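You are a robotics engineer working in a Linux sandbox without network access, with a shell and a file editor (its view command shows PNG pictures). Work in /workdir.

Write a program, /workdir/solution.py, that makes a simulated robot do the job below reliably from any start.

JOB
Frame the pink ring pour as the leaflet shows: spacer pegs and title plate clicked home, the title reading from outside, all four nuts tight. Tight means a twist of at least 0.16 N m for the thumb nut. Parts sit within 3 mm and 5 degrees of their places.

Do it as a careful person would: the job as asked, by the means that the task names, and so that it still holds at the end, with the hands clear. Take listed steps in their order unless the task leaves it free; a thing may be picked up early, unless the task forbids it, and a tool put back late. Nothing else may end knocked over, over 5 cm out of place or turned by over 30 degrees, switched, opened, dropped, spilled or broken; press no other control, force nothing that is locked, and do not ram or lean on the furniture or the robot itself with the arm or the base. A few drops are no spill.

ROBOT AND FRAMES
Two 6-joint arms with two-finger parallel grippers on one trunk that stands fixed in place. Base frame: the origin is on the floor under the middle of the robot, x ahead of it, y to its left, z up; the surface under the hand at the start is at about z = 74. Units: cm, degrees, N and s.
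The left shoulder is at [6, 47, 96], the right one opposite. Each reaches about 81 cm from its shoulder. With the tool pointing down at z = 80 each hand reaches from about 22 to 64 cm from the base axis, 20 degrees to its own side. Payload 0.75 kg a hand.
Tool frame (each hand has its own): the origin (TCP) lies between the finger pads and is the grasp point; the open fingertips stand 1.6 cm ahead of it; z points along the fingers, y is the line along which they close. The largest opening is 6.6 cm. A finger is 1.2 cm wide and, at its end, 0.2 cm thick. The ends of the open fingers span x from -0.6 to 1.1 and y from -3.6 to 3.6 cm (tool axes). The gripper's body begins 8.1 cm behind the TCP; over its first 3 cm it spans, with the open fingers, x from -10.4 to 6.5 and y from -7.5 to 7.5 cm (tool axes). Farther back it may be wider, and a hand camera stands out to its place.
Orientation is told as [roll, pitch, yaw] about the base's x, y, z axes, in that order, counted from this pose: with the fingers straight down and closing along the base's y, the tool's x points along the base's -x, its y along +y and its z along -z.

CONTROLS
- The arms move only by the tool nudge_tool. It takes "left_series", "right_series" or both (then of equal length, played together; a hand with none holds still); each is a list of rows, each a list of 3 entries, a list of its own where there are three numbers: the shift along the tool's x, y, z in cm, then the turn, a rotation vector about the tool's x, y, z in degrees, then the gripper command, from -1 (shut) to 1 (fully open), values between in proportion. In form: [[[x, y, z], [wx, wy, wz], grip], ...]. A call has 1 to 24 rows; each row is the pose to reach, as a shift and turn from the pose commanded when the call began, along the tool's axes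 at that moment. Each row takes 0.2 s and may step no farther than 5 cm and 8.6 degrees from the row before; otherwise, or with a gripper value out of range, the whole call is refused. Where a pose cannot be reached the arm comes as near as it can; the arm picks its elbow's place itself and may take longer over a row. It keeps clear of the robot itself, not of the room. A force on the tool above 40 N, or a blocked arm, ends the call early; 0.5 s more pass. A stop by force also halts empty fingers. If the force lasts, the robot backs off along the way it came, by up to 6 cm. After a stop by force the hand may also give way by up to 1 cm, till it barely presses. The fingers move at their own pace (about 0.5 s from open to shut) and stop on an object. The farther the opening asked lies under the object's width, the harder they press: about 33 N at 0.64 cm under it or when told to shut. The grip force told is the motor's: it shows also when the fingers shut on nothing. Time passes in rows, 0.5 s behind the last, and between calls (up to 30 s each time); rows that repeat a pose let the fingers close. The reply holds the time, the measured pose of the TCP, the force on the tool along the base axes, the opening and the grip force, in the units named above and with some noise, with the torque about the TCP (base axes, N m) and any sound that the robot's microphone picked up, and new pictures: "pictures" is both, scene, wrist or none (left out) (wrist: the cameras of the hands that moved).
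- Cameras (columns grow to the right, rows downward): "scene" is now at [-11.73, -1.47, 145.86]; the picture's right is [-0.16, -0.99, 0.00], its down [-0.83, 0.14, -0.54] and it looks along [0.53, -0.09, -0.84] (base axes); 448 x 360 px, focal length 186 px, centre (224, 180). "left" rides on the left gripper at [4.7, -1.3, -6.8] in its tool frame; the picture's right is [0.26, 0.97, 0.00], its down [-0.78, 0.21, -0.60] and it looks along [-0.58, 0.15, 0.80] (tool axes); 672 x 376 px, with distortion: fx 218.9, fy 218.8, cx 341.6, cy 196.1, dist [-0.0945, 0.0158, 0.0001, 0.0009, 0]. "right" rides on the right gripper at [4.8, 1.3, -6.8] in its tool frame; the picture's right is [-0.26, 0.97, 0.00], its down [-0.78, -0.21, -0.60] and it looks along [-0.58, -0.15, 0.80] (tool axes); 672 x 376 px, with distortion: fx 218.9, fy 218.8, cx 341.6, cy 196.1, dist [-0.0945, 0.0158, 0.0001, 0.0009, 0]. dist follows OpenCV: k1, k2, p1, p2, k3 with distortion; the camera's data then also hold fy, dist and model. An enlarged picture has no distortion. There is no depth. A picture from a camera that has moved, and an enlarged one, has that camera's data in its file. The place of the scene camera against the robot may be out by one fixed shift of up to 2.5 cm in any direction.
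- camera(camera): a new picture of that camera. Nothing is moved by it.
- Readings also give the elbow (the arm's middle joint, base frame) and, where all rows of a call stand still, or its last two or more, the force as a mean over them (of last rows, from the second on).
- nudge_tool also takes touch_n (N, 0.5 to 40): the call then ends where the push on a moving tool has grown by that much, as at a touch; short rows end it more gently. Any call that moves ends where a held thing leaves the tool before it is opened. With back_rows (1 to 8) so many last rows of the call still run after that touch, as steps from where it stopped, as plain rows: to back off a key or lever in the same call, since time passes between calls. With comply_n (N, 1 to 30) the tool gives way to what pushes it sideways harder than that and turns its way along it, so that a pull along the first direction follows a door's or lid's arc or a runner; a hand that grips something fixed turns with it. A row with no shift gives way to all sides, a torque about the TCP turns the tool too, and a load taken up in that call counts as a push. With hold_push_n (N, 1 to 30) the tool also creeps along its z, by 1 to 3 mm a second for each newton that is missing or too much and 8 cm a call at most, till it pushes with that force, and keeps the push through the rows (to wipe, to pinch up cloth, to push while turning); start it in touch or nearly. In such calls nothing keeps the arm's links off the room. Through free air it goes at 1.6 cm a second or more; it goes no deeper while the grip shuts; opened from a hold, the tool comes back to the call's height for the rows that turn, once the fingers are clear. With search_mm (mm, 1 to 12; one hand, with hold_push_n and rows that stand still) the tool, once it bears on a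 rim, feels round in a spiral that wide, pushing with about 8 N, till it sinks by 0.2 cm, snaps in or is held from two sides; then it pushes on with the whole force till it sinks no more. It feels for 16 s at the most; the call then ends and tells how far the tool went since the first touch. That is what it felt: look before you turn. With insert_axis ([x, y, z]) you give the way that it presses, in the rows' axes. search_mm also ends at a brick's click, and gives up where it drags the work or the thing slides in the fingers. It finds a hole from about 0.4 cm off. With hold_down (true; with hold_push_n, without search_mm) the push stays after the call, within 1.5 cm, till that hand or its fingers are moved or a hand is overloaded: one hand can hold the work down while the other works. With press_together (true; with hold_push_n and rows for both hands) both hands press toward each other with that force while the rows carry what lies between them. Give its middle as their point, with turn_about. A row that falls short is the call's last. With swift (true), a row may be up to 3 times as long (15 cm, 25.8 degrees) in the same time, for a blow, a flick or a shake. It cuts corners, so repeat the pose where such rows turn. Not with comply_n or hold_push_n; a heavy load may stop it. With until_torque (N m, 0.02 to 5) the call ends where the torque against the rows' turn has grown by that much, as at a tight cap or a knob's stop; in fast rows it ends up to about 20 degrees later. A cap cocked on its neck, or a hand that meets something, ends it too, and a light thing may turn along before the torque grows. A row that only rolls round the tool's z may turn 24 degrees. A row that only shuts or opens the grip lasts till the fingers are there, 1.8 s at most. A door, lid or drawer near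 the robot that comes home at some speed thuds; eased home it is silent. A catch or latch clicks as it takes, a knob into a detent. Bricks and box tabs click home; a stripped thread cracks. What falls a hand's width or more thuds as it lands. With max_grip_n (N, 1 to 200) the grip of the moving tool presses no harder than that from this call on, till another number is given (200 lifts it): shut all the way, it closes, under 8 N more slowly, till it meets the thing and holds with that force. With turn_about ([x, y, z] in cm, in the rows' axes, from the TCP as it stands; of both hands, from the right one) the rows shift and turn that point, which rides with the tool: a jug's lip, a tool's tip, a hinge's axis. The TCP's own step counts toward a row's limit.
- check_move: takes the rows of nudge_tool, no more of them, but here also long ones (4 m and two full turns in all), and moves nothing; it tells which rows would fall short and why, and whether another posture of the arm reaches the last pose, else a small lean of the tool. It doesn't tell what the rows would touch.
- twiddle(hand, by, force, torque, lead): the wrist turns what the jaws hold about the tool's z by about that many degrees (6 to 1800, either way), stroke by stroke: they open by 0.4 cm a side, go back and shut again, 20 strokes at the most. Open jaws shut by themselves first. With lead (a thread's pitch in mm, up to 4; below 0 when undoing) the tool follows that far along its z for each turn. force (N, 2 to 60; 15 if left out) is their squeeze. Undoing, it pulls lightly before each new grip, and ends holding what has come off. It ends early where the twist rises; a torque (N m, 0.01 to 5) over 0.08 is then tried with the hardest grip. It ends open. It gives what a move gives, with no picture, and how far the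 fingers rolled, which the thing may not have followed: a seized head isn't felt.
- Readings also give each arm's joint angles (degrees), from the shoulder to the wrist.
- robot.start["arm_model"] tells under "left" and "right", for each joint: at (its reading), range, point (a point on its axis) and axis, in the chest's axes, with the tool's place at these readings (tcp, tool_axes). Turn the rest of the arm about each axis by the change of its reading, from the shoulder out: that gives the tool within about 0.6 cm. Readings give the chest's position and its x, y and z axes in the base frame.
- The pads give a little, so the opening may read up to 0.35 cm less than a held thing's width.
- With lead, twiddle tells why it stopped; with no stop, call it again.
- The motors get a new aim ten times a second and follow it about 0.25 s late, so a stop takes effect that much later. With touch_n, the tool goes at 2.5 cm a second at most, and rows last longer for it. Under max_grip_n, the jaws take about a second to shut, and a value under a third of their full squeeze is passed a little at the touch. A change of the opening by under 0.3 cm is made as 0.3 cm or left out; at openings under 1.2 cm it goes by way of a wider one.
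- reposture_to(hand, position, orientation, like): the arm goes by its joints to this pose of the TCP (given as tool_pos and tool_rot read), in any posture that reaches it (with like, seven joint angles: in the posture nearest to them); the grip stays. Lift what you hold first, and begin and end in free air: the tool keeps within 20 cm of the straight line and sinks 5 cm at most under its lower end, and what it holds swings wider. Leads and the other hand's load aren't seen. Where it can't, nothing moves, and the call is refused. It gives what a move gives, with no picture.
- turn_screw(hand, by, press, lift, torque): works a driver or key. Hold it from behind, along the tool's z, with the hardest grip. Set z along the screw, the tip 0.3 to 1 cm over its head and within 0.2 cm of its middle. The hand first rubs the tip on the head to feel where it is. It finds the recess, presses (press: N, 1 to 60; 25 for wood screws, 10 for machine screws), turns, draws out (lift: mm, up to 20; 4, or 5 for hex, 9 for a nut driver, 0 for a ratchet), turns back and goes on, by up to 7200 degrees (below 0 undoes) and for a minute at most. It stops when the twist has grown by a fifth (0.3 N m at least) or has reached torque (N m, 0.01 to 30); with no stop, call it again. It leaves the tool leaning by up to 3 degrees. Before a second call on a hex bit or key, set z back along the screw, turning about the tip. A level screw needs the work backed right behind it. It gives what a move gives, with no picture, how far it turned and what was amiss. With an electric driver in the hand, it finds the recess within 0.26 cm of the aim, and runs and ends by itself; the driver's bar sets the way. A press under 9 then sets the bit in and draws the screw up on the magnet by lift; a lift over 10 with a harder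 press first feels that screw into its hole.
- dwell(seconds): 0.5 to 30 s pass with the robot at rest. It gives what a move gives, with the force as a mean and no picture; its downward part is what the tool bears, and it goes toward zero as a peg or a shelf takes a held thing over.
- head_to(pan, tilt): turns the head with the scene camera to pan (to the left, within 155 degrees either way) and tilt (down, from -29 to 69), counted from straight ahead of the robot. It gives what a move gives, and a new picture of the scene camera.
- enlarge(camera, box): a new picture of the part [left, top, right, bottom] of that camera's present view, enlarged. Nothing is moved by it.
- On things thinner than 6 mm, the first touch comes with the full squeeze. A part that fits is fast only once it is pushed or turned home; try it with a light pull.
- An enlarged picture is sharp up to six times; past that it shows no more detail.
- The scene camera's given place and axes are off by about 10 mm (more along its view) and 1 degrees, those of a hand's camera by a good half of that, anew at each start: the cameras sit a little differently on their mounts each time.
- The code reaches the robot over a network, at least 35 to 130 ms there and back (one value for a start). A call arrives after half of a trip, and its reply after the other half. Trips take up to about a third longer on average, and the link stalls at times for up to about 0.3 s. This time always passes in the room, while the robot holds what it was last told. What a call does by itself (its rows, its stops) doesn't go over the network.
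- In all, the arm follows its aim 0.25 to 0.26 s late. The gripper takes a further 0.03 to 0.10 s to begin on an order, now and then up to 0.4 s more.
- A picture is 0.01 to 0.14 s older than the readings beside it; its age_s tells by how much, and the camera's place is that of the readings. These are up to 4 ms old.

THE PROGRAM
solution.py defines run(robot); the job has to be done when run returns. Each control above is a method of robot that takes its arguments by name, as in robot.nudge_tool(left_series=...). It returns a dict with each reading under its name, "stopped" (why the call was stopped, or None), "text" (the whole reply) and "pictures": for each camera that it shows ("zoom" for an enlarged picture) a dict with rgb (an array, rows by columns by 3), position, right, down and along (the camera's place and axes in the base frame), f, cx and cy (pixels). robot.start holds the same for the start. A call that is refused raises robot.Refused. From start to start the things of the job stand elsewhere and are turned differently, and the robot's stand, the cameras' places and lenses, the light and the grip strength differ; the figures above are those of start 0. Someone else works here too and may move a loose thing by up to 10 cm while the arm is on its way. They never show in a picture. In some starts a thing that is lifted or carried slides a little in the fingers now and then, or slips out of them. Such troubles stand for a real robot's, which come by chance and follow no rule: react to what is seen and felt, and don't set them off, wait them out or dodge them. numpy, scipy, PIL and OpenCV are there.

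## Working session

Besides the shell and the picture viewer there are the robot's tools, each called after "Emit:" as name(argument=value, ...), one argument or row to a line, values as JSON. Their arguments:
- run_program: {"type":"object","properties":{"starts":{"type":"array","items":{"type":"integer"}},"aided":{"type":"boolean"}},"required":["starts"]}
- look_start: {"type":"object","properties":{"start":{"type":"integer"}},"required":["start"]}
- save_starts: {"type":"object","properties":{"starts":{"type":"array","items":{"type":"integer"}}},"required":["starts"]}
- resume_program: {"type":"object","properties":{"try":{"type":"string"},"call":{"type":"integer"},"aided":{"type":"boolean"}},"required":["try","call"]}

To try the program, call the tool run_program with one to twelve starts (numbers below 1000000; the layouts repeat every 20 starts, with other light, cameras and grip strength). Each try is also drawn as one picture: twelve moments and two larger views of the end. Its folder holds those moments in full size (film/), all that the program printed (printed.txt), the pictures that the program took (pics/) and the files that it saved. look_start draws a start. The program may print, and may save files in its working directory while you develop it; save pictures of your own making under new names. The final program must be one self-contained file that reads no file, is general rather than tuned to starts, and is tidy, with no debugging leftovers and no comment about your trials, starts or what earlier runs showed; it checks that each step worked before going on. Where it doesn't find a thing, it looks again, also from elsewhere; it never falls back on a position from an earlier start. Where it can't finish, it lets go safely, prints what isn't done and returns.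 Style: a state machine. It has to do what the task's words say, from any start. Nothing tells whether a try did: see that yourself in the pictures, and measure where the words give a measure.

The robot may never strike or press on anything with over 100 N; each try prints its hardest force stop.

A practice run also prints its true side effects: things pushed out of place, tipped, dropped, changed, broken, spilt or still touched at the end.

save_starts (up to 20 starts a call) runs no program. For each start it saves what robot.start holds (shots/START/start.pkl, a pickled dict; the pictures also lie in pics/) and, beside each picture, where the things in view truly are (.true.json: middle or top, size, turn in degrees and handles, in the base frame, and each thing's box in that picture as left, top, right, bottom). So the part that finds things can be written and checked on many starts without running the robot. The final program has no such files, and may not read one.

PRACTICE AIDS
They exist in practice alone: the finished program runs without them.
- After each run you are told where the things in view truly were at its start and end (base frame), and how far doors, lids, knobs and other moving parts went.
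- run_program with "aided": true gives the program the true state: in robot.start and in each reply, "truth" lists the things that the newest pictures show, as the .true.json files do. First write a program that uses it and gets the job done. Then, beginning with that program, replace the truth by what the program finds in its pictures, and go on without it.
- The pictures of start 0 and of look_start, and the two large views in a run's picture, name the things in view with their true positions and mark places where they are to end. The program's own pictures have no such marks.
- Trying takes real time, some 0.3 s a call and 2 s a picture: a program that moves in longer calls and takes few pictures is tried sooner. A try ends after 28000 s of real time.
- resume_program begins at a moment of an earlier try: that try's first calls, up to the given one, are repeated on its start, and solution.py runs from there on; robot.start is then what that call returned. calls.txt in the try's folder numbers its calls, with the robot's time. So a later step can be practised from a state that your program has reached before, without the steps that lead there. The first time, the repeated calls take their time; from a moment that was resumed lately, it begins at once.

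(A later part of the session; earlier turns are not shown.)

```bash
cd /workdir && cat src/c_*.py src/d_*.py
```

```text
# ---------------------------------------------------------------------------- arms

LIMITS = np.array([[-170, 170], [-100, 67], [21, 174], [-170, 170], [-100, 122], [-170, 170]])
FRICTION = np.array([0.21, 0.72, 0.33, 0.08, 0.08, 0.18])
STIFFNESS = np.array([350.0, 370, 350, 90, 100, 90])  # N cm for each degree
UPPER_ARM, FOREARM, HAND = np.array([6.0, 0, 30]), 30.0, 20.0
MOUNTS = {"left": twist([4.755, -1.262, -6.769, -31.163, -23.97, 72.403]),
          "right": twist([4.755, 1.244, -6.756, -25.679, -33.346, 100.768])}
WIDEST = 6.6
TIP = np.array([0.25, 0.0, 1.6])
FINGER = np.array([(x, y, z) for z, xs, ys in ((1.65, (-0.3, 0.85), (0, 0.2)), (-4.0, (-2.5, 2.5), (0.5, 2.5)),
                                                (-5.5, (-2.9, 2.9), (0.65, 2.8)), (-7.3, (-2.1, 2.1), (0.7, 2.8)))
                   for x in xs for y in ys])
SLIDE = Box((-2.1, -7.6, -10.2), (2.1, 7.6, -7.3))
HOUSING = Box((-10.5, -3.5, -24), (7, 3.5, -6.5))
MOTOR = np.array([(-10.4, 0, -10.3), (-10.4, 0, -16.3)])  # the second point: with the hand drawn back


def hand_solids(width):
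    return [Hull((FINGER + [0, width / 2, 0]) * [1, side, 1]) for side in (-1, 1)] + [SLIDE]


def hand_points(width):
    """Points on the hand's surface: its fingers, their slide, the camera and the motor."""
    points = []
    for z in (1.6, 1.1, 0.5, -0.2, -1, -1.8, -2.6, -3.3, -4):
        share = (1.65 - z) / 5.65
        for x in np.linspace(-0.3 - 2.2 * share, 0.85 + 1.65 * share, 3 + int(4 * share)):
            points += [(x, side * (width / 2 + y), z) for side in (-1, 1) for y in (0.5 * share, 0.2 + 2.3 * share)]
    for xs, ys, z in (((-2.1, 0, 2.1), np.linspace(-7.6, 7.6, 13), -7.3), ((4, 5.2, 6.5), np.linspace(-3, 3, 6), -6.5),
                      ((-10.4, -8, -6), (-2, 0, 2), -10.3)):
        points += [(x, y, z) for x in xs for y in ys]
    return np.array(points)


def holding(point, spin=0.0, tilt=0.0):
    """The tool pose that has its fingertips round a point, leaning about the line along which they close."""
    R = rot_z(spin) @ rot_y(-tilt) @ TOOL_DOWN
    return pose(R, point - R @ TIP)


class Arm:
    """One arm, moved in true poses: its joints' zero errors, sag and friction are made up for."""

    def __init__(self, robot, name):
        self.robot, self.name, self.side = robot, name, 1 if name == "right" else -1
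        self.shoulder = np.array([6.0, -47.0 * self.side, 96.0])
        self.offsets, self.mount = np.zeros(6), MOUNTS[name]
        self.play, self.trim, self.brace = np.zeros((3, 6))
        self.grip, self.aim, self.synced, self.heard = 1.0, None, False, []
        self._read(robot.start)
        self.goal = self.tool()

    # kinematics

    def _chain(self, q):
        swing = rot_z(self.side * q[0])
        elbow = self.shoulder + swing @ rot_y(q[1]) @ UPPER_ARM
        forearm = swing @ rot_y(q[1] + q[2])
        roll = forearm @ rot_z(self.side * q[3])
        return elbow, elbow + FOREARM * forearm[:, 2], forearm, roll, roll @ rot_y(q[4]) @ rot_z(self.side * q[5])

    def forward(self, q):
        _, wrist, _, _, R = self._chain(q)
        return pose(R, wrist + HAND * R[:, 2])

    def backward(self, T, flipped=False):
        """The joints for a tool pose. Beyond its reach the arm points at the pose, stretched out."""
        wrist = T[:3, 3] - HAND * T[:3, 2] - self.shoulder
        upper, crook = np.linalg.norm(UPPER_ARM), np.arctan2(UPPER_ARM[0], UPPER_ARM[2])
        bend = np.arccos(np.clip((wrist @ wrist - upper ** 2 - FOREARM ** 2) / (2 * upper * FOREARM), -1, 1))
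        lift = (np.arctan2(np.hypot(wrist[0], wrist[1]), wrist[2]) - crook
                - np.arctan2(FOREARM * np.sin(bend), upper + FOREARM * np.cos(bend)))
        lift, elbow = np.degrees([lift, bend + crook])
        M, f = (rot_z(heading(wrist)) @ rot_y(lift + elbow)).T @ T[:3, :3], -1 if flipped else 1
        return np.array([self.side * heading(wrist), lift, elbow, self.side * heading(f * M[:2, 2]),
                         f * tilt_of(M), self.side * heading([-f * M[2, 0], f * M[2, 1]])])

    def joints_for(self, T):
        return self.backward(T) - self.offsets

    def slack(self, T):
        """How many degrees the joint nearest its limit has left at a true pose; below 0 it is out of reach."""
        true = self.backward(T)
        q = true - self.offsets
        x, _, z = apply(T, MOTOR).min(0)
        off_body = 8 * min(T[0, 3] - 10 * T[0, 2] - 24, max(x - 21, z - 87.5))
        return min((q - LIMITS[:, 0]).min(), (LIMITS[:, 1] - q).min(), true[2] - LIMITS[2, 0], q[4] - 12, off_body)

    def strain(self, T):
        """How awkward a pose is for this arm."""
        slack = self.slack(T)
        return np.inf if slack < 4 else max(25 - slack, 0) / 10 + (self.backward(T)[5] / 120) ** 2

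    def stretch(self, T):
        """A cost for working far from the shoulder."""
        return max(np.hypot(*(T[:3, 3] - HAND * T[:3, 2] - self.shoulder)[:2]) - 52, 0) / 4

    def _sag(self, q):
        elbow, wrist, forearm, roll, R = self._chain(q)

        def load(arm, axis):
            return np.cross(arm, -UP) @ axis / 30

        pitch, hand, camera = forearm[:, 1], 10 * R[:, 2], 5 * R[:, 0]
        return np.array([0, 0.54 + load(0.9 * (elbow - self.shoulder), pitch),
                         0.2 + load(0.45 * (wrist - elbow) + 0.5 * hand, pitch),
                         load(1.4 * hand - 0.3 * camera, self.side * forearm[:, 2]),
                         load(0.4 * hand - 0.5 * camera, roll[:, 1]) - 0.06, load(0.5 * camera, self.side * R[:, 2])])

    # readings

    def _read(self, reply):
        name = self.name
        R = Rotation.from_euler("xyz", reply[name + "_tool_rot"], degrees=True).as_matrix() @ TOOL_DOWN
        self.joints = self.backward(pose(R, reply[name + "_tool_pos"]))
        self.width, self.force = reply[name + "_width"], np.array(reply[name + "_contact_force"])
        self.stopped, self.text = reply.get("stopped"), reply.get("text", "")
        self.heard += re.findall(r"heard: (.*)", self.text)

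    def call(self, control, **arguments):
        reply = getattr(self.robot, control)(**arguments)
        self._read(reply)
        return reply

    def tool(self):
        return self.forward(self.joints + self.offsets)

    def place_camera(self, picture):
        """Give a picture of this hand its true camera pose, and the fingers that stand in its view."""
        picture.joints = self.backward(picture.told @ inverse(MOUNTS[self.name]))
        picture.tool = self.forward(picture.joints + self.offsets)
        picture.camera = picture.tool @ self.mount
        picture.blockers = [(hand_solids(picture.width), picture.tool)]
        return picture

    def _picture(self, data):
        picture = Picture(data)
        picture.width = self.width
        return self.place_camera(picture)

    def look(self):
        return self._picture(self.robot.camera(camera=self.name)["pictures"][self.name])

    def look_closer(self, wide, point, size):
        """An enlarged picture that shows about `size` cm around a point of the present view `wide`."""
        rows, columns = wide.rgb.shape[:2]
        half = np.clip(size / 2 * wide.focal[0] / np.linalg.norm(point - wide.camera[:3, 3]), 32, rows / 2)
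        half = np.array([half * 1.3, half])
        centre = np.clip(wide.pixels(point), half, [columns, rows] - half)
        box = [int(v) for v in np.r_[centre - half, centre + half]]
        return self._picture(self.robot.enlarge(camera=self.name, box=box)["pictures"]["zoom"])

    # motion

    def _command(self, q):
        return self.forward(q - self._sag(q) + FRICTION * self.play + self.trim + self.brace)

    def resync(self):
        """In free air: give the motors an aim whose value is known, at the place where the arm is."""
        self.trim[:], self.brace[:], self.goal = 0, 0, self.tool()
        self.aim = self._command(self.joints)
        angles = Rotation.from_matrix(self.aim[:3, :3] @ TOOL_DOWN).as_euler("xyz", degrees=True)
        self.call("reposture_to", hand=self.name, position=self.aim[:3, 3].tolist(), orientation=angles.tolist(),
                  like=np.insert(self.joints, 2, 0).tolist())
        self.synced = True

    def lose_aim(self):
        """After a stop the robot aims at about the pose that it reads."""
        self.trim[:], self.play[:], self.brace[:] = 0, 0, 0
        self.goal, self.aim, self.synced = self.tool(), self.forward(self.joints), False

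    def _check(self):
        if self.stopped or "out of reach" in self.text:
            self.lose_aim()
            raise Setback(f"the {self.name} arm was stopped: {self.stopped or 'out of reach'}")

    def send(self, aims):
        """Play a list of commanded poses."""
        steps = []
        for aim in aims:
            last = steps[-1] if steps else self.aim
            change = twist_of(inverse(last) @ aim)
            n = int(max(np.linalg.norm(change[:3]) / 4.8, np.linalg.norm(change[3:]) / 8.3)) + 1
            steps += [between(last, aim, (i + 1) / n) for i in range(n)]
        for first in range(0, len(steps), 24):
            batch = steps[first:first + 24]
            changes = [twist_of(inverse(self.aim) @ aim) for aim in batch]
            rows = [[change[:3].tolist(), change[3:].tolist(), self.grip] for change in changes]
            self.call("nudge_tool", **{self.name + "_series": rows})
            self.aim = batch[-1]
            self._check()

    def follow(self, path, rest=0, wobbles=None):
        """Go through a list of true poses, one for each row, and stay at the last for `rest` more rows."""
        aims, before = [], self.joints_for(self.goal)
        for i, T in enumerate(path):
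            q = self.joints_for(T)
            self.play = np.clip(self.play + (q - before) / 0.15, -1, 1)
            aims.append(self._command(q + wobbles[i] if wobbles else q))
            before = q
        self.goal = path[-1]
        self.send(aims + aims[-1:] * rest)

    def line(self, goal, step=2.5, swing=6.0):
        change = twist_of(inverse(self.goal) @ goal)
        n = int(max(np.linalg.norm(change[:3]) / step, np.linalg.norm(change[3:]) / swing)) + 1
        return [between(self.goal, goal, (i + 1) / n) for i in range(n)]

    def move(self, goal, step=2.5, rest=0):
        """Go straight to a true pose."""
        self.follow(self.line(goal, step), rest)

    def _slopes(self, point):
        """How a point of the tool moves, in cm for each degree of each joint."""
        q = self.joints + self.offsets
        here = apply(self.forward(q), point)
        return np.stack([apply(self.forward(q + 0.1 * axis), point) - here for axis in np.eye(6)], 1) / 0.1

    def _steer(self, point, miss, spin):
        """Trim the aim against a miss of a point of the tool. It uses the wrist, which barely sticks."""
        slopes, change = self._slopes(point), np.zeros(6)
        error = self.joints_for(self.goal)[0] - self.joints[0]
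        change[0] = error * (abs(error) > 0.25)
        change[3:5] = np.linalg.lstsq(slopes[:, 3:5], miss - slopes @ change, rcond=0.2)[0]
        spin -= turn_of(self.forward(self.joints + self.offsets + change) @ inverse(self.tool()))[2]
        change[5] = self.side * spin / min(self.goal[2, 2], -0.5)
        self.play = np.where(abs(change) > 0.08, np.sign(change), self.play)
        self.trim = np.clip(self.trim + 0.8 * change, -2.5, 2.5)

    def line_up(self, goal, point=TIP, axis=UP, tolerance=0.06, spin_tolerance=1.5):
        """Come down an axis to a pose in small steps, steering a point of the tool. Tells how far above it ended.

        The arm never goes back up, so the friction in its big joints keeps its direction.
        """
        lift = (apply(self.goal, point) - apply(goal, point)) @ axis
        for _ in range(10):
            miss = apply(goal, point) - apply(self.tool(), point)
            above, spin = -miss @ axis, turn_of(goal @ inverse(self.tool()))[2]
            miss += above * axis
            on_line = np.linalg.norm(miss) < tolerance and abs(spin) < spin_tolerance
            if (on_line and above < 0.12) or lift < -0.8:
                break
            if above > 0.12:
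                lift -= min(above, max(0.3, above / 2))
            if not on_line:
                self._steer(point, miss, spin)
            self.follow([shift(*lift * axis) @ goal], rest=2)
        return (apply(self.tool(), point) - apply(goal, point)) @ axis

    def relax(self):
        """Aim the big joints at where they are, so that they do not creep on."""
        self.trim += self.joints_for(self.goal) - self.joints
        self.trim[:3], self.play[:3], self.goal = 0, 0, self.tool()
        self.follow([self.goal])

    def shift_by_wrist(self, point, miss):
        self._steer(point, miss, 0)
        self.follow([self.goal], rest=1)

    def rub(self, radius, sink):
        """Sink slowly while the wrist rubs the fingertips to and fro, along the lines of a seven-pointed star."""
        slopes = np.linalg.pinv(self._slopes(TIP)[:2, 3:5], 0.2)
        star = [np.zeros(2)] + [rot_z(154 * k)[:2, 0] * radius for k in range(7)] + [np.zeros(2)]
        offsets = [a + share * (b - a) for a, b in zip(star, star[1:]) for share in (0.4, 0.8, 1)]
        wobbles = [np.r_[0, 0, 0, slopes @ offset, 2 * radius * np.sin(np.pi * (i + 1) / 4)]
                   for i, offset in enumerate(offsets)]
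        self.follow([shift(z=-sink * (i + 1) / 24) @ self.goal for i in range(24)], wobbles=wobbles)

    def wrist_roll(self):
        return self.side * self.joints[5]

    def roll_to(self, angle, pace=23.0, **options):
        """Turn the hand about its own axis, toward an angle of the last joint. Tells whether the torque ended that."""
        angle = np.clip(angle - self.wrist_roll(), -24 * pace, 24 * pace)
        angles = np.linspace(0, angle, int(np.ceil(abs(angle) / pace - 1e-6)) + 1).tolist()[1:] or [0.0]
        self.call("nudge_tool", **{self.name + "_series": [[[0, 0, 0], [0, 0, a], self.grip] for a in angles]}, **options)
        self.aim, self.goal = (T @ flat(0, 0, 0, angles[-1]) for T in (self.aim, self.goal))
        if "torque" in (self.stopped or ""):
            self.lose_aim()
            return True
        self._check()
        return False

    def push(self, force, point=TIP, rest=2):
        """Wind the joints up so that a point of the tool pushes with a force (base axes) without tilting the hand."""
        before, after = self.brace, np.degrees(self._slopes(point)).T @ force / STIFFNESS
        aims, rows = [], int(abs(after - before).max() / 0.5) + 1
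        for share in np.linspace(0, 1, rows + 1)[1:]:
            self.brace = before + share * (after - before)
            aims.append(self._command(self.joints_for(self.goal)))
        self.send(aims + aims[-1:] * rest)

    def travel(self, goal, height, rest=0, step=3.5):
        """Rise to `height`, swing round the shoulder to above the goal, and come down to it."""
        start = self.goal
        top = max(height, min(start[2, 3], goal[2, 3]))
        a, b = (shift(z=max(top - T[2, 3], 0)) @ T for T in (start, goal))
        qa, qb = self.backward(a), self.backward(b)
        n = int(max(np.linalg.norm(a[:3, 3] - b[:3, 3]) / step, abs(qa - qb).max() / (2.1 * step))) + 2
        path = self.line(a, 0.8 * step)
        for share in np.linspace(0, 1, n + 1)[1:]:
            T = self.forward(qa + share * (qb - qa))
            T[2, 3] = max(T[2, 3], a[2, 3] + share * (b[2, 3] - a[2, 3]))
            path.append(T)
        n = int(np.linalg.norm(b[:3, 3] - goal[:3, 3]) / (0.7 * step)) + 1
        path += [between(b, goal, (i + 1) / n) for i in range(n)]
        self.trim[:] = 0
        self.follow(path, rest)

    def set_opening(self, width):
        """The fingers go to this opening during the next move."""
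        self.grip = float(np.clip(2 * width / WIDEST - 1, -1, 1))

    def open_to(self, width):
        self.set_opening(width)
        self.send([self.aim] * 2)

    def withdraw(self, way=5.5):
        """Draw the fingers straight back, into free air."""
        self.move(self.goal @ shift(z=-way), 1.2, rest=3)
        if not self.synced:
            self.resync()

    def park(self):
        goal = pose(rot_z(10 * self.side) @ TOOL_DOWN, self.shoulder + [20, 0, 6])
        if distance(self.goal, goal) > 1:
            self.travel(goal, 88, step=4.5)


# ---------------------------------------------------------------------------- the kit
# Origins: the frame back's top face, a peg's disc top, a nut's top, the plate's face, a rail's and the picture's foot.

BACK_HEIGHT, STUD_TOP, STUD_AT, GROMMET_AT, RAIL_HEIGHT = 1.1, 3.8, 9.8, 4.25, 2.8
CORNERS = np.array([(-1, -1), (-1, 1), (1, 1), (1, -1)])
SLAB = [Box((-11, -11, -0.88), (11, 11, 0), DARK, 0.4)]
STUDS = ([Cone(corner * STUD_AT, (0, 3.5), 0.285, BLUISH, 8, (False, False)) for corner in CORNERS]
         + [Cone(corner * STUD_AT, STUD_TOP, 0.2, None, 8) for corner in CORNERS])
GROMMETS = ([Cone(corner * GROMMET_AT, 0, 0.76, LIGHT, 16) for corner in CORNERS]
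            + [Cone(corner * GROMMET_AT, 0, 0.37, DARK, 12) for corner in CORNERS])
BACK = SLAB + STUDS + GROMMETS
PEG = [Cone((0, 0), (-0.8, 0), 1.3, LIGHT, 40), Cone((0, 0), (0, 0.3), 0.7, None, 12, (True, False), 0),
       Cone((0, 0), (0.3, 1.1), (0.7, 0.2), None, 14, (False, True), 0.2), Cone((0, 0), (-1.5, -0.8), 0.3, None, 14)]
NUT = [Cone((0, 0), (-1.2, -0.1), 0.99, WARM, 32, (True, False), 0.15), Cone((0, 0), 0, 0.935, None, 32),
       Cone((0, 0), 0, 0.333, DARK, 16)]
PLATE = [Box((-0.79, -2.9, -0.49), (0.79, 2.9, 0), WARM, 0.2)]
TITLE = np.array([[mark == "#" for mark in row] for row in (
    "########...##..###...##...#######.......#######....######...###....##..########.......###....######.",
    "##.....##..##..####..##..##.....#.......##....##.###....###.###....##..##....##......#.##........##.",
    "########...##..#..##.##..##...####......########.##......##.###....##..########........##.......##..",
    "##...###...##..#...####..##.....##......##.......###....###.###....##..##..###.........##......##...",
    "##.....##..##..#....###...########......##.........#######...#######...##....##......######...##....")], np.float32)
PAINTING = [Box((-7.6, -7.6, 0), (7.6, 7.6, 1.8), None, 0.4)]


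def rail_shape(low, high):
    """A rail whose half laps lie between these heights."""
    return ([Box((-8.56, -1.2, 0), (8.56, 1.2, RAIL_HEIGHT), WARM, 0.4),
             Box((-11, -1.2, low), (-8.56, 1.2, high), WARM, 0.25), Box((8.56, -1.2, low), (11, 1.2, high), WARM, 0.25)]
            + [Cone((end * STUD_AT, 0), high, 0.44, DARK, 12) for end in (-1, 1)])


LOWER_RAIL, UPPER_RAIL = rail_shape(0, 1.37), rail_shape(1.43, RAIL_HEIGHT)
PLATE_HOLES = [Cone((side * 1.8, 0), RAIL_HEIGHT, 0.3, DARK, 12) for side in (-1, 1)]


# The work board, about the middle of the frame's place on it: its top, the racks for the small parts, the bars
# that carry the picture, the table, and the room that the leaflet behind it takes up.
BOARD = [Box((-18.5, -38, -0.6), (15, 38, 0), None, 1.0, False)]
RACKS = [Box((-11.5, 14.3, 0), (-8.9, 32.7, 0.9), WARM), Box((-16.2, -2.6, 0), (-14.8, 2.6, 0.7), WARM)]
BARS = [Box((-4.2, y - 0.6, 0), (10, y + 0.6, 2.4), WARM) for y in (20.5, 26.5)]
TABLE = [Box((-20, -90, -5), (60, 90, -0.6))]
LEAFLET = [Box((17 + 0.7 * z, -45, z), (60, 45, z + 3)) for z in range(0, 24, 3)]


class Kind:
    """A sort of part: its looks, how it may lie, and how the fingers may hold it.

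    `half` is half its length and width, `rest` the height of its origin when it stands on level ground, `turns`
    are the turns that leave it unchanged, and `tilts` the ways it may lean. Each hold is a cost, the width between
    the fingers and a tool pose in the part's axes; the fingers open `spare` wider than that. `mounting` are the
    holds by which it can be put on the frame. `lying` and `held` are the freedoms of its fits. A part that can fall
    over has such poses in `fallen`; by the holds in `rolling` it is swung to a pose in `toppling`, and rights itself.
    """

    def __init__(self, name, shape, half, rest, turns, tilts, holds, spare, lying, held, mounting=None):
        self.name, self.shape, self.rest, self.spare = name, shape, rest, spare
        self.holds, self.mounting, self.lying, self.held = holds, mounting or holds, lying, held
        self.size, self.small = 2 * max(half) + 2.2, max(half) < 4
        xs, ys = (np.linspace(-h, h, 3 + int(h)) for h in half)
        self.footprint = np.array([(x, y, 0.3 - rest) for x in xs for y in ys])
        self.turns = [flat(0, 0, 0, angle) for angle in turns]
        self.tilts = [np.eye(4)] + list(tilts)
        self.fallen, self.rolling, self.toppling = [], [], []


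def tipped(angle, step=30):
    return [pose(lean(azimuth, angle)) for azimuth in range(0, 360, step)]


def round_kind(name, shape, radius, rest, depth, tilt, toppling, fallen, mounting=None):
    holds = [((angle / 16) ** 2, 2 * radius, holding((0, 0, abs(angle) / 200 - depth), 0, angle))
             for angle in range(-32, 33, 8)]
    kind = Kind(name, shape, (radius, radius), rest, range(0, 360, 15), tipped(tilt), holds, 1.1,
                (1, 1, 1, 15, 15, 0.1), (0.3, 0.3, 0.3, 5, 5, 0.1), mounting)
    kind.fallen = [shift(z=radius - rest) @ T @ shift(*-shape[0].middle) for angle in fallen for T in tipped(angle)]
    kind.rolling = [(0, 2 * radius, holding(shape[0].middle, 0, side * angle) @ shift(z=0.3))
                    for side in (-1, 1) for angle in range(45, 106, 10)]
    kind.toppling = [shift(z=0.45) @ T for T in tipped(toppling, 60)]
    return kind


def rail_kind(name, shape):
    holds = [(abs(tilt) / 10 + (abs(x) / 4.5) ** 2, 2.4, holding((x, 0, 1.75), 0, tilt))
             for x in (-6, -4.5, -2.5, 0, 2.5, 4.5, 6) for tilt in (-25, -12, 0, 12, 25)]
    return Kind(name, shape, (11, 1.2), 0, (0, 180), [], holds, 0.8,
                (1, 1, 0.03, 0.2, 0.2, 5), (0.3, 0.1, 0.15, 0.4, 1, 1))


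def plate_hold(spin, tilt):
    """The fingertips stay above the plate's underside, so that they can push it home."""
    return holding((0, 0, 0.5 * np.sin(np.radians(abs(tilt))) - 0.47), spin, tilt)


NUT_GRIP = pose(TOOL_DOWN, (0, 0, 0.75))
PEGS = round_kind("spacer peg", PEG, 1.3, 1.5, 0.62, 33, 55, (90, 135))
NUTS = round_kind("thumb nut", NUT, 1.0, 1.2, 0.85, 25, 35, (90,), [(0, 2.0, NUT_GRIP)])
PLATES = Kind("title plate", PLATE, (0.8, 2.9), 1.1, (0,), [pose(rot_y(roll)) for roll in (-55, -30, 30, 55)],
              [((tilt / 16) ** 2, 1.58, plate_hold(spin, tilt)) for spin in (-90, 90) for tilt in range(-32, 33, 8)]
              + [(1.5 + (tilt / 20) ** 2, 5.8, plate_hold(spin, tilt)) for spin in (0, 180) for tilt in range(-48, 49, 8)],
              0.8, (1, 1, 1, 15, 15, 10), (0.3, 0.3, 0.3, 5, 5, 3))
DRILLED_RAILS, LOWER_RAILS = rail_kind("drilled rail", LOWER_RAIL), rail_kind("lower rail", LOWER_RAIL)
UPPER_RAILS = rail_kind("upper rail", UPPER_RAIL)
PAINTINGS = Kind("picture", PAINTING, (7.6, 7.6), 0, (0,), [], [], WIDEST, (1, 1, 0.3, 2, 2, 3), (1, 1, 0.5, 4, 2, 3))


class Thing:
    """A loose part. `remembered` marks one that a hand has seen, and that the head may not see."""

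    def __init__(self, kind, T, remembered=False):
        self.kind, self.pose, self.remembered = kind, T, remembered

    def solid(self):
        return self.kind.shape, self.pose

    def has_fallen(self):
        return bool(self.kind.fallen) and tilt_of(self.pose) > 62


class Seat:
    """A place on the frame back for a part of some kind."""

    def __init__(self, kind, x, y, z, yaw=0):
        self.kind, self.pose = kind, flat(x, y, z, yaw)

    def outward(self, way):
        return way * unit(self.pose[:3, 3] * [1, 1, 0])


PEG_SEATS = [Seat(PEGS, *corner * GROMMET_AT, 0.8) for corner in CORNERS[::-1]]
PAINTING_SEAT = Seat(PAINTINGS, 0, 0, 0.8)
LOWER_SEATS = [Seat(DRILLED_RAILS, -STUD_AT, 0, 0, 90), Seat(LOWER_RAILS, STUD_AT, 0, 0, 90)]
UPPER_SEATS = [Seat(UPPER_RAILS, 0, side * STUD_AT, 0) for side in (-1, 1)]
NUT_SEATS = [Seat(NUTS, *corner * STUD_AT, RAIL_HEIGHT + 1.2) for corner in CORNERS]
PLATE_SEAT = Seat(PLATES, -STUD_AT, 0, RAIL_HEIGHT + 0.5)
STEPS = [PEG_SEATS, [PAINTING_SEAT], LOWER_SEATS, UPPER_SEATS, NUT_SEATS, [PLATE_SEAT]]  # in the leaflet's order
SEATS = [seat for step in STEPS for seat in step]
```

```bash
cd /workdir && cat src/e_*.py src/f_*.py src/g_*.py
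```

```text
# ---------------------------------------------------------------------------- finding the way around

TABLE_GUESS = 74.0
HEAD_AIMS = ((0, 50), (0, 42), (12, 50), (-12, 50))


class Overview:
    """The head camera. Its true pose is taken from its view of the frame back."""

    def __init__(self, robot):
        self.robot, self.correction, self.wide = robot, np.eye(4), None

    def look(self, T, low, high):
        """An enlarged picture of a level patch, given by its corners in the axes of T."""
        self.wide.camera = self.correction @ self.wide.told
        pixels = self.wide.pixels(apply(T, [(x, y, 0) for x in (low[0], high[0]) for y in (low[1], high[1])]))
        box = np.clip([pixels.min(0), pixels.max(0) + 1], 0, self.wide.rgb.shape[1::-1]).astype(int).ravel()
        picture = Picture(self.robot.enlarge(camera="scene", box=box.tolist())["pictures"]["zoom"])
        picture.camera = self.correction @ picture.told
        return picture

    def find_back(self):
        """Look for a dark square on lighter ground. Gives the frame back's pose as this camera has it."""
        self.wide = Picture(self.robot.camera(camera="scene")["pictures"]["scene"])
        z = TABLE_GUESS + 1.7
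        grid = np.stack(np.meshgrid(np.arange(20.0, 80), np.arange(-45.0, 46), [z], indexing="ij"), -1)[:, :, 0]
        light = np.log(self.wide.colours(grid).mean(-1) + 5)
        contrast = (cv2.blur(light, (29, 29)) - cv2.blur(light, (21, 21)))[12:-12, 12:-12]
        middle = grid[12:-12, 12:-12][np.unravel_index(contrast.argmax(), contrast.shape)]
        picture = self.look(flat(*middle), (-18, -18), (20, 18))
        fit = best_back(picture, flat(*middle), 30, (0, -5, 5, -12, 12))
        if fit.quality < 0.7:
            raise Setback("the frame back is not to be seen")
        return fit.pose


def best_back(picture, guess, reach, yaws):
    """Fit the bare frame back, freely in space, from a few first guesses.

    Its near side and its shadow make edges close together, so the best fit is also tried from a little way off.
    """
    freedom, fits = (3, 3, 3, 5, 5, 5), []
    for yaw in yaws:
        start = slide_to_edges(picture, BACK, guess @ flat(0, 0, 0, yaw), reach, keep_level=False)
        fits.append(Fit([picture], BACK, start, freedom, (12, 8, 5, 3, 2, 2)))
        if fits[-1].quality > 0.88:
            break
    for x, y in ((0.3, 0), (0.55, 0), (-0.3, 0), (0, 0.3), (0, -0.3)):
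        if best_fit(fits).quality < 0.92:
            fits.append(Fit([picture], BACK, best_fit(fits).pose @ shift(x, y), freedom, (4, 3, 2, 2)))
    return best_fit(fits)


class Calibration:
    """Finds the joints' zero errors, the hand cameras' seats and the frame back's pose from pictures of it."""

    VIEWS = 9
    SPREAD = np.array([3.0] * 6 + [0.5] * 3 + [0.6] * 3)
    NOISE = np.diag(np.array([0.06] * 3 + [0.15] * 3) ** 2)

    def __init__(self, arms, back):
        self.arms, self.views = arms, []
        self.first = np.r_[back[:2, 3], TABLE_GUESS + 1.7, yaw_of(back)]
        self.errors, self.back = np.zeros(28), flat(*self.first)

    def viewpoints(self, arm):
        """Reachable poses from which the hand sees the frame back, as unlike each other as they can be."""
        rng, centre, poses = np.random.default_rng(0), self.back[:3, 3], []
        outward = heading(centre - arm.shoulder)
        while len(poses) < 150:
            R = (lean(outward + rng.uniform(-50, 50), rng.choice([0, 0, 15, 30]))
                 @ rot_z(outward / 2 + rng.uniform(-80, 80)) @ TOOL_DOWN)
            sight = R @ [-0.4, 0, 0.92]
            T = pose(R, centre + [*rng.uniform(-6, 6, 2), 0] + sight / sight[2] * rng.uniform(11, 19))
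            if arm.slack(T) > 8:
                poses.append(T)
        joints = np.array([arm.backward(T) for T in poses]) / [8, 15, 25, 20, 20, 50]
        chosen = [int(np.argmax([T[2, 3] - tilt_of(T @ pose(TOOL_DOWN)) for T in poses]))]
        while len(chosen) < self.VIEWS:
            chosen.append(int(np.linalg.norm(joints[:, None] - joints[chosen], axis=2).min(1).argmax()))
        return [poses[i] for i in chosen[:1] + sorted(chosen[1:], key=lambda i: joints[i, 5])]

    def learn(self, arm):
        """Tells how many pictures could be used."""
        used = 0
        for goal in self.viewpoints(arm):
            arm.travel(goal, 0, rest=3)
            picture = arm.look()
            fit = best_back(picture, self.back, 64 if used == 0 else 30, (0, -4, 4, -8, 8))
            if fit.quality > 0.65 and fit.count > 80:
                weight = np.linalg.inv(np.linalg.cholesky(fit.spread + self.NOISE))
                self.views.append((arm, picture.joints, inverse(picture.camera) @ fit.pose, weight))
                self.solve()
                arm.goal, used = arm.tool(), used + 1
        return used

    def _take(self, errors):
        for arm, own in zip(self.arms, errors[:24].reshape(2, 12)):
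            arm.offsets, arm.mount = own[:6].copy(), MOUNTS[arm.name] @ twist(own[6:])
        self.errors, self.back = errors, flat(*(self.first + errors[24:]))

    def _misses(self, errors):
        self._take(errors)
        misses = [weight @ twist_of(inverse(self.back) @ arm.forward(joints + arm.offsets) @ arm.mount @ seen)
                  for arm, joints, seen, weight in self.views]
        return np.concatenate(misses + [errors / np.r_[self.SPREAD, self.SPREAD, 2, 2, 1, 2]])

    def solve(self):
        self._take(least_squares(self._misses, self.errors, loss="soft_l1", f_scale=2.5, max_nfev=12).x)


# ---------------------------------------------------------------------------- finding the parts

SURE = 0.68  # the least quality of a fit that is believed


class Map:
    """Some pictures redrawn as a map of the work board, true for things at one height above it.

    `red`, `blue` and `light` are logarithmic, and counted from the board's own colour.
    """

    STEP = 0.2

    def __init__(self, pictures, board, height, others):
        xs, ys = np.arange(-20.6, 17, self.STEP), np.arange(-52, 52, self.STEP)
        local = np.stack(np.meshgrid(xs, ys, [height], indexing="ij"), -1)[:, :, 0]
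        self.points, self.yaw, self.before_leaflet = apply(board, local), yaw_of(board), local[..., 0] < 15
        colour, nearest = np.ones(local.shape, np.float32), np.full(local.shape[:2], np.inf)
        for picture in pictures:
            off_centre = abs(picture.pixels(self.points) / picture.rgb.shape[1::-1] - 0.5).max(-1)
            better = picture.shows(self.points) & (off_centre < nearest)
            better[better] = picture.unblocked(self.points[better], others, 0.3)
            colour[better], nearest[better] = picture.colours(self.points)[better], off_centre[better]
        self.seen, logs = nearest < np.inf, np.log(colour + 3)
        layers = np.stack([logs[..., 0] - logs[..., 1], logs[..., 2] - logs[..., 1], logs[..., 1]], -1)
        ground = layers[self.seen & (abs(local[..., 0] + 2) < 15) & (abs(local[..., 1]) < 37)]
        if len(ground) > 100:
            ground = ground[ground[:, 2] > np.percentile(ground[:, 2], 90) - 0.8]
            blueness = ground[:, 1] - ground[:, 0]
            layers -= np.median(ground[blueness >= np.percentile(blueness, 65)], 0)
        self.red, self.blue, self.light = np.moveaxis(layers, -1, 0)

    def like(self, red, blue, spread):
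        return np.exp(-((self.red - red) ** 2 + (self.blue - blue) ** 2) / spread ** 2) * self.seen

    def brass(self):
        return np.clip(-self.blue - 1.5 * self.red, 0, 0.4) / 0.4 * (self.red > 0.12) * (self.light > -1) * self.seen

    def patches(self, field, length, width, least, rim=0.0, clear=0.8):
        """The poses of patches of this size that a field fills, best first. What lies round them counts against."""
        span = np.arange(-length / 2 - 2, length / 2 + 2.1, self.STEP)
        xs, ys = np.meshgrid(span - span.mean(), span - span.mean(), indexing="ij")
        angles, scores = [0] if length == width else np.arange(-90, 90, 60 / length), []

        def off_axis(x, y, angle):
            along, across = np.tensordot(rot_z(-angle)[:2, :2], [x, y], 1)
            return np.hypot(np.maximum(abs(along) - (length - width) / 2, 0), across) - width / 2

        for angle in angles:
            off = off_axis(xs, ys, angle)
            inner, outer = off <= 0, abs(off - clear - 0.4) < 0.4
            kernel = inner / inner.sum() - rim * outer / outer.sum()
            scores.append(cv2.filter2D(field.astype(np.float32), -1, kernel, borderType=cv2.BORDER_CONSTANT))
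        best, score, found = np.argmax(scores, 0), np.max(scores, 0), []
        while score.max() > least and len(found) < 8:
            place = np.unravel_index(score.argmax(), score.shape)
            point, yaw = self.points[place], angles[best[place]] + self.yaw
            found.append(flat(*point, yaw))
            x, y, _ = np.moveaxis(self.points - point, -1, 0)
            score[off_axis(x, y, yaw) < 0.7 * width] = 0
        return found

    def small_things(self, back):
        """Pegs, nuts and the plate, each where it would be if it stood upright on the board."""
        brass = self.brass()
        nuts = self.patches((brass > 0.75) * 1.0, 1.8, 1.8, 0.42, 1.5)
        for T in nuts:
            brass[np.linalg.norm(self.points - T[:3, 3], axis=-1) < 1.7] = 0
        plates = [T @ flat(0, 0, 0, 90) for T in self.patches(np.minimum(brass / 0.45, 1), 5.4, 1.2, 0.25, 0.7)[:1]]
        white = self.like(0.1, -0.1, 0.075) * (self.light > -0.4)
        white[abs(apply(inverse(back), self.points)[..., :2]).max(-1) < 7] *= 0.72  # the grommets are white too
        pegs = self.patches(white * self.before_leaflet, 2.2, 2.2, 0.4, 1.0)
        return [Thing(kind, shift(z=kind.rest - 1) @ T) for kind, found in ((PEGS, pegs), (NUTS, nuts), (PLATES, plates))
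                for T in found]


def find_painting(pictures, board, others):
    chart = Map(pictures, board, 4.2, others)
    pink = (chart.red + 0.6 * chart.blue > 0.27) * chart.seen
    fits = []
    for T in chart.patches(pink, 15, 15, 0.3)[:1]:
        picture = facing(pictures, T)
        for yaw in (0, -8, 8, -18, 18, -30, 30):
            guess = slide_to_edges(picture, PAINTING, T @ flat(0, 0, -1.8, yaw), 24, others)
            fits.append(Fit([picture], PAINTING, guess, (2, 2, 0.1, 0.5, 0.5, 8), others=others))
    best = best_fit(fits)
    return [Thing(PAINTINGS, best.pose)] if best and best.quality > 0.45 else []


def find_rails(pictures, board, others):
    chart, rails = Map(pictures, board, RAIL_HEIGHT, others), []
    for T in chart.patches(chart.like(0.32, -0.48, 0.11), 19, 2.2, 0.45, 0.2, 1.4):
        picture, fits = facing(pictures, T), []
        for shape in (LOWER_RAIL, UPPER_RAIL):
            for along in (-1.5, 1.5):
                guess = slide_to_edges(picture, shape, T @ shift(along, 0, -RAIL_HEIGHT), 12, others)
                fits.append((Fit([picture], shape, guess, (2, 2, 0.15, 4, 0.5, 4), (6, 4, 3, 2), others), shape))
        fit, shape = max(fits, key=lambda pair: pair[0].quality)
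        is_rack = np.mean(RACKS[0].gap(apply(inverse(board) @ fit.pose, LOWER_RAILS.footprint)) < 0.5) > 0.4
        is_new = all(abs(apply(inverse(rail.pose), fit.pose[:3, 3])[1]) > 2 for rail in rails)
        if fit.quality > 0.66 and is_new and not is_rack:
            kind = UPPER_RAILS if shape is UPPER_RAIL else DRILLED_RAILS if is_drilled(picture, fit.pose) else LOWER_RAILS
            rails.append(Thing(kind, fit.pose))
    return rails


def is_drilled(picture, T):
    """Whether a rail has the plate's two dark holes in its top."""
    patch = np.stack(np.meshgrid(np.linspace(-0.7, 0.7, 15), np.linspace(-0.7, 0.7, 15), [RAIL_HEIGHT]), -1)[:, :, 0]
    lights = [picture.colours(apply(T, patch + [x, 0, 0])).mean(-1) for x in (-1.8, 1.8)]
    return all(light.min() < 0.72 * np.median(light) for light in lights)


def facing(pictures, T):
    """The picture that has a place nearest its middle."""
    return min(pictures, key=lambda picture: abs(picture.pixels(T[:3, 3]) / picture.rgb.shape[1::-1] - 0.5).max())


def legibility(picture, T):
    """How much the plate's face looks like its title, read the right way round."""
    face = np.stack(np.meshgrid(np.arange(0.45, -0.5, -0.05), np.arange(2.7, -2.75, -0.05), [0], indexing="ij"), -1)
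    ink = -picture.colours(apply(T, face[:, :, 0])).mean(-1)
    return cv2.matchTemplate(ink, np.repeat(TITLE, 2, 0), cv2.TM_CCOEFF_NORMED).max()


def examine(thing, view, others, freedom=None):
    """Fit a thing to a hand's view of it: a wide picture and, for a small thing, an enlarged one."""
    kind, freedom = thing.kind, thing.kind.lying if freedom is None else freedom
    upright, rng = levelled(thing.pose, thing.pose[2, 3]), np.random.default_rng(0)

    def slid(guess, picture):
        scale = picture.focal[0] / np.linalg.norm(guess[:3, 3] - picture.camera[:3, 3])
        return slide_to_edges(picture, kind.shape, guess, int(1.5 * scale), others, keep_level=not kind.small)

    def refined(guess):
        fit = Fit(view[-1:] if kind.small else view, kind.shape, guess, freedom, (12, 8, 5, 3, 3), others)
        if kind is PLATES:
            fit.pose = max(fit.pose, fit.pose @ flat(0, 0, 0, 180), key=lambda T: legibility(view[-1], T))
            fit.quality = min(fit.quality, legibility(view[-1], fit.pose)) + 0.1
        fit.quality *= min(fit.count / 45, 1)
        return fit

    def shaken(guess):
        return guess @ twist(rng.normal(size=6) * np.minimum(freedom, [0.3] * 3 + [15] * 3) * 0.7)

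    def ranked(fits):
        return sorted(fits, key=lambda fit: -fit.quality)

    def best_of(guesses):
        rough = ranked(Fit(view[:1], kind.shape, slid(T, view[0]), freedom, (6, 4, 3, 2, 2), others) for T in guesses)
        fits = ranked(map(refined, guesses[:1] + [fit.pose for fit in rough[:3]]))
        for k, guess in enumerate(guesses + [shaken(guesses[k % len(guesses)]) for k in range(14)]):
            if fits[0].quality < 0.88:
                fits = ranked(fits + [refined(slid(guess, view[-1])), refined(shaken(fits[k % 2].pose))])
        return fits[0]

    best = best_of([thing.pose] + [upright @ T for T in kind.tilts])
    if kind.fallen and best.quality < 0.8:
        other = best_of([upright @ T for T in kind.fallen])
        return other if other.quality > max(best.quality + 0.05, 0.78) else best
    return best


# ---------------------------------------------------------------------------- what lies where

PIVOT, SWEEP = (1.4, 1.3), 15.6  # where on the board the frame can be turned, and the radius that this takes


class Bench:
    """What is known of the work board: the frame, which of its seats are filled, and the loose things."""

    def __init__(self, overview, back, seen_back):
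        self.overview = overview
        self.home = self.back = self.seen_back = back
        self.filled, self.loose = [], []
        overview.correction = back @ inverse(seen_back)
        self.board = back @ shift(z=-BACK_HEIGHT)
        self._find_board()

    def _fit_board(self, pictures, freedom, least):
        """The board's pose, if it is found, from at least so many guesses round where it was."""
        fits = []
        for x, y in sorted(np.ndindex(9, 9), key=lambda step: np.hypot(step[0] - 4, step[1] - 4)):
            guess = self.board @ shift(2.5 * (x - 4), 2.5 * (y - 4))
            fits.append(Fit(pictures, BOARD + RACKS, guess, freedom, (16, 12, 8, 5, 3, 2), [(SLAB, self.back)]))
            best = best_fit(fits)
            if best.quality > 0.6 and len(fits) >= least:
                return best.pose
        return None

    def _find_board(self):
        """Fit the board. Being wide, it also tells the head camera's slant better than the frame back does."""
        pictures = self._tiles()
        board = self._fit_board(pictures, (3, 3, 1, 2, 2, 3), 1)
        if board is not None:
            guess = slide_to_edges(pictures[1], BACK, board @ levelled(inverse(board) @ self.back, BACK_HEIGHT), 12)
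            change = self.back @ inverse(Fit(pictures, BACK, guess, (2, 2, 0.01, 0.01, 0.01, 3)).pose)
            self.board = levelled(change @ board, self.board[2, 3])
            self.overview.correction = change @ self.overview.correction

    def _tiles(self):
        return [self.overview.look(self.board @ shift(z=1), (-21, y - 17), (17, y + 17)) for y in (-31, 0, 31)]

    def frame(self):
        """The shape of the frame as far as it is built."""
        parts = [SEATS[i] for i in self.filled]
        hidden = PAINTING_SEAT in parts
        return SLAB + STUDS + ([] if hidden else GROMMETS) + [
            solid.placed(seat.pose) for seat in parts if not (hidden and seat.kind is PEGS) for solid in seat.kind.shape]

    def open_seats(self, seats):
        return [seat for seat in seats if SEATS.index(seat) not in self.filled]

    def fill(self, seat):
        self.filled.append(SEATS.index(seat))

    def ground(self):
        return [(BOARD + TABLE, self.board), (SLAB, self.back)]

    def obstacles(self, but=None):
        return ([(RACKS + BARS + LEAFLET, self.board), (self.frame()[len(SLAB):], self.back)]
                + [thing.solid() for thing in self.loose if thing is not but])

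    def screens(self, but=None):
        """What may hide a thing from a camera."""
        return [(RACKS, self.board), (self.frame(), self.back)] + [
            thing.solid() for thing in self.loose if thing is not but and not thing.kind.small]

    def station(self, yaw):
        """The frame's pose on the spot where it can be turned."""
        return flat(*apply(self.board, (*PIVOT, BACK_HEIGHT)), yaw)

    def drawn_out(self, station, azimuth, farthest):
        """The frame's pose when it is drawn from a station in some direction, as far as there is room."""
        rim = np.array([(x, y, -0.7) for x in np.linspace(-11, 11, 23) for y in np.linspace(-11, 11, 23)
                        if max(abs(x), abs(y)) > 10.9])
        poses = [shift(*rot_z(azimuth) @ [way, 0, 0]) @ station for way in range(farthest + 1)]
        others = [(RACKS + BARS, self.board)] + [thing.solid() for thing in self.loose
                                                 if self.sweep_gap(thing.kind, thing.pose) > 0.1]
        rims = np.array([apply(T, rim) for T in poses])
        blocked = (least_gap(rims, others) < 0.9) | (apply(inverse(self.board), rims)[..., 0].min(1) < BOARD[0].low[0])
        return poses[max(np.r_[blocked, True].argmax() - 1, 0)]

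    def sweep_gap(self, kind, T):
        return np.hypot(*(apply(T, kind.footprint) - self.station(0)[:3, 3])[:, :2].T).min() - SWEEP

    def free_spots(self, thing):
        """Level places on the board for a thing, clear of the other things and of the turning frame."""
        kind = thing.kind
        yaws = (0,) if len(kind.turns) > 2 else range(0, 360 // len(kind.turns), 45)
        spots = [self.board @ flat(x, y, kind.rest, yaw)
                 for x in np.arange(-16.4, 9, 2.4) for y in np.arange(-35, 36, 1.5) for yaw in yaws]
        feet = np.array([apply(T, kind.footprint) for T in spots])
        local = apply(inverse(self.board), feet)[..., :2]
        inside = (local > BOARD[0].low[:2] + 0.6) & (local < BOARD[0].high[:2] - 0.6)
        clear = least_gap(feet, self.obstacles(thing) + [(SLAB, self.back), (SLAB, self.home)]) > 1.3
        return [T for T, free in zip(spots, inside.all((1, 2)) & clear) if free and self.sweep_gap(kind, T) > 1]

    def watch(self, arm=None, others=()):
        """Find the frame with the head's camera: first where it was, then farther and farther off.

        Gives the picture, or None if the frame is not to be seen in it.
        """
        picture = self.overview.look(shift(*self.back[:3, 3]), (-16, -17), (20, 17))
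        picture.blockers = [(hand_solids(arm.width) + [HOUSING], arm.tool())] if arm else []
        shape, freedom = self.frame(), (1.5, 1.5, 0.02, 0.1, 0.1, 3)
        best = Fit([picture], shape, self.back, freedom, others=others)
        tries = [(0.76, 24, yaw) for yaw in (0, -5, 5, -12, 12)] + [(0.6, 130, yaw) for yaw in range(-42, 43, 7)]
        for enough, reach, yaw in tries:
            if best.quality < enough:
                guess = slide_to_edges(picture, shape, self.back @ flat(0, 0, 0, yaw), reach, others)
                best = max(best, Fit([picture], shape, guess, freedom, others=others),
                           key=lambda fit: fit.quality * (fit.count > 100))
        if best.quality < 0.55 or best.count <= 100:
            return None
        self.back = self.seen_back = levelled(best.pose, self.home[2, 3])
        return picture

    def locate(self, arm, wide, others=()):
        """Find where the frame is for a hand, in its picture. Gives the head's pictures of it, tied to that view."""
        picture, shape = self.watch(arm, others), self.frame()
        fits = [Fit([wide], shape, guess, (0.3, 0.3, 0.1, 0.3, 0.3, 0.6), others=others)
                for guess in (self.back, slide_to_edges(wide, shape, self.back, 14, others))]
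        fits = [fit for fit in fits if fit.quality > 0.45 and near(fit.pose, self.back, 0.6 if picture else 2, 2.5)]
        self.seen_back = best_fit(fits).pose if fits else self.back
        if picture is None:
            return []
        picture.camera = self.seen_back @ inverse(self.back) @ picture.camera
        return [picture]

    def things(self, kind):
        return [thing for thing in self.loose if thing.kind is kind]

    def spot_things(self, pictures):
        """The loose things in some pictures, as far as seats are open for them."""
        built, found = [(self.frame()[len(SLAB):], self.back)], []
        if self.open_seats([PAINTING_SEAT]):
            found += find_painting(pictures, self.board, built)
        if self.open_seats(LOWER_SEATS + UPPER_SEATS):
            found += find_rails(pictures, self.board, [(RACKS, self.board), (self.frame(), self.back)]
                                + [thing.solid() for thing in found])
        hiding = built + [thing.solid() for thing in found]
        found += Map(pictures, self.board, 1.0, hiding).small_things(self.back)
        return [thing for thing in found if any(seat.kind is thing.kind for seat in self.open_seats(SEATS))]

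    def spot_on_frame(self, pictures):
        """The small things that lie on top of the frame, away from its studs."""
        found = Map(pictures, self.board, BACK_HEIGHT + RAIL_HEIGHT + 1, ()).small_things(self.back)
        places = [abs(apply(inverse(self.back), thing.pose[:3, 3])[:2]) for thing in found]
        return [thing for thing, xy in zip(found, places) if xy.max() < 11.3 and np.linalg.norm(xy - STUD_AT) > 1.2]

    def is_new(self, thing):
        return all(distance(thing.pose, other.pose) > 1.9 for other in self.things(thing.kind))

    def survey(self):
        """Find the frame and the board, and list the loose things, with the head's camera."""
        if self.watch() is None:
            raise Setback("the frame is not to be seen")
        pictures = self._tiles()
        board = self._fit_board(pictures, (3, 3, 0.02, 0.1, 0.1, 3), 9)
        if board is not None:
            self.board = levelled(board, self.board[2, 3])
        self.loose = [thing for thing in self.loose if thing.remembered]
        self.loose += list(filter(self.is_new, self.spot_things(pictures)))
```

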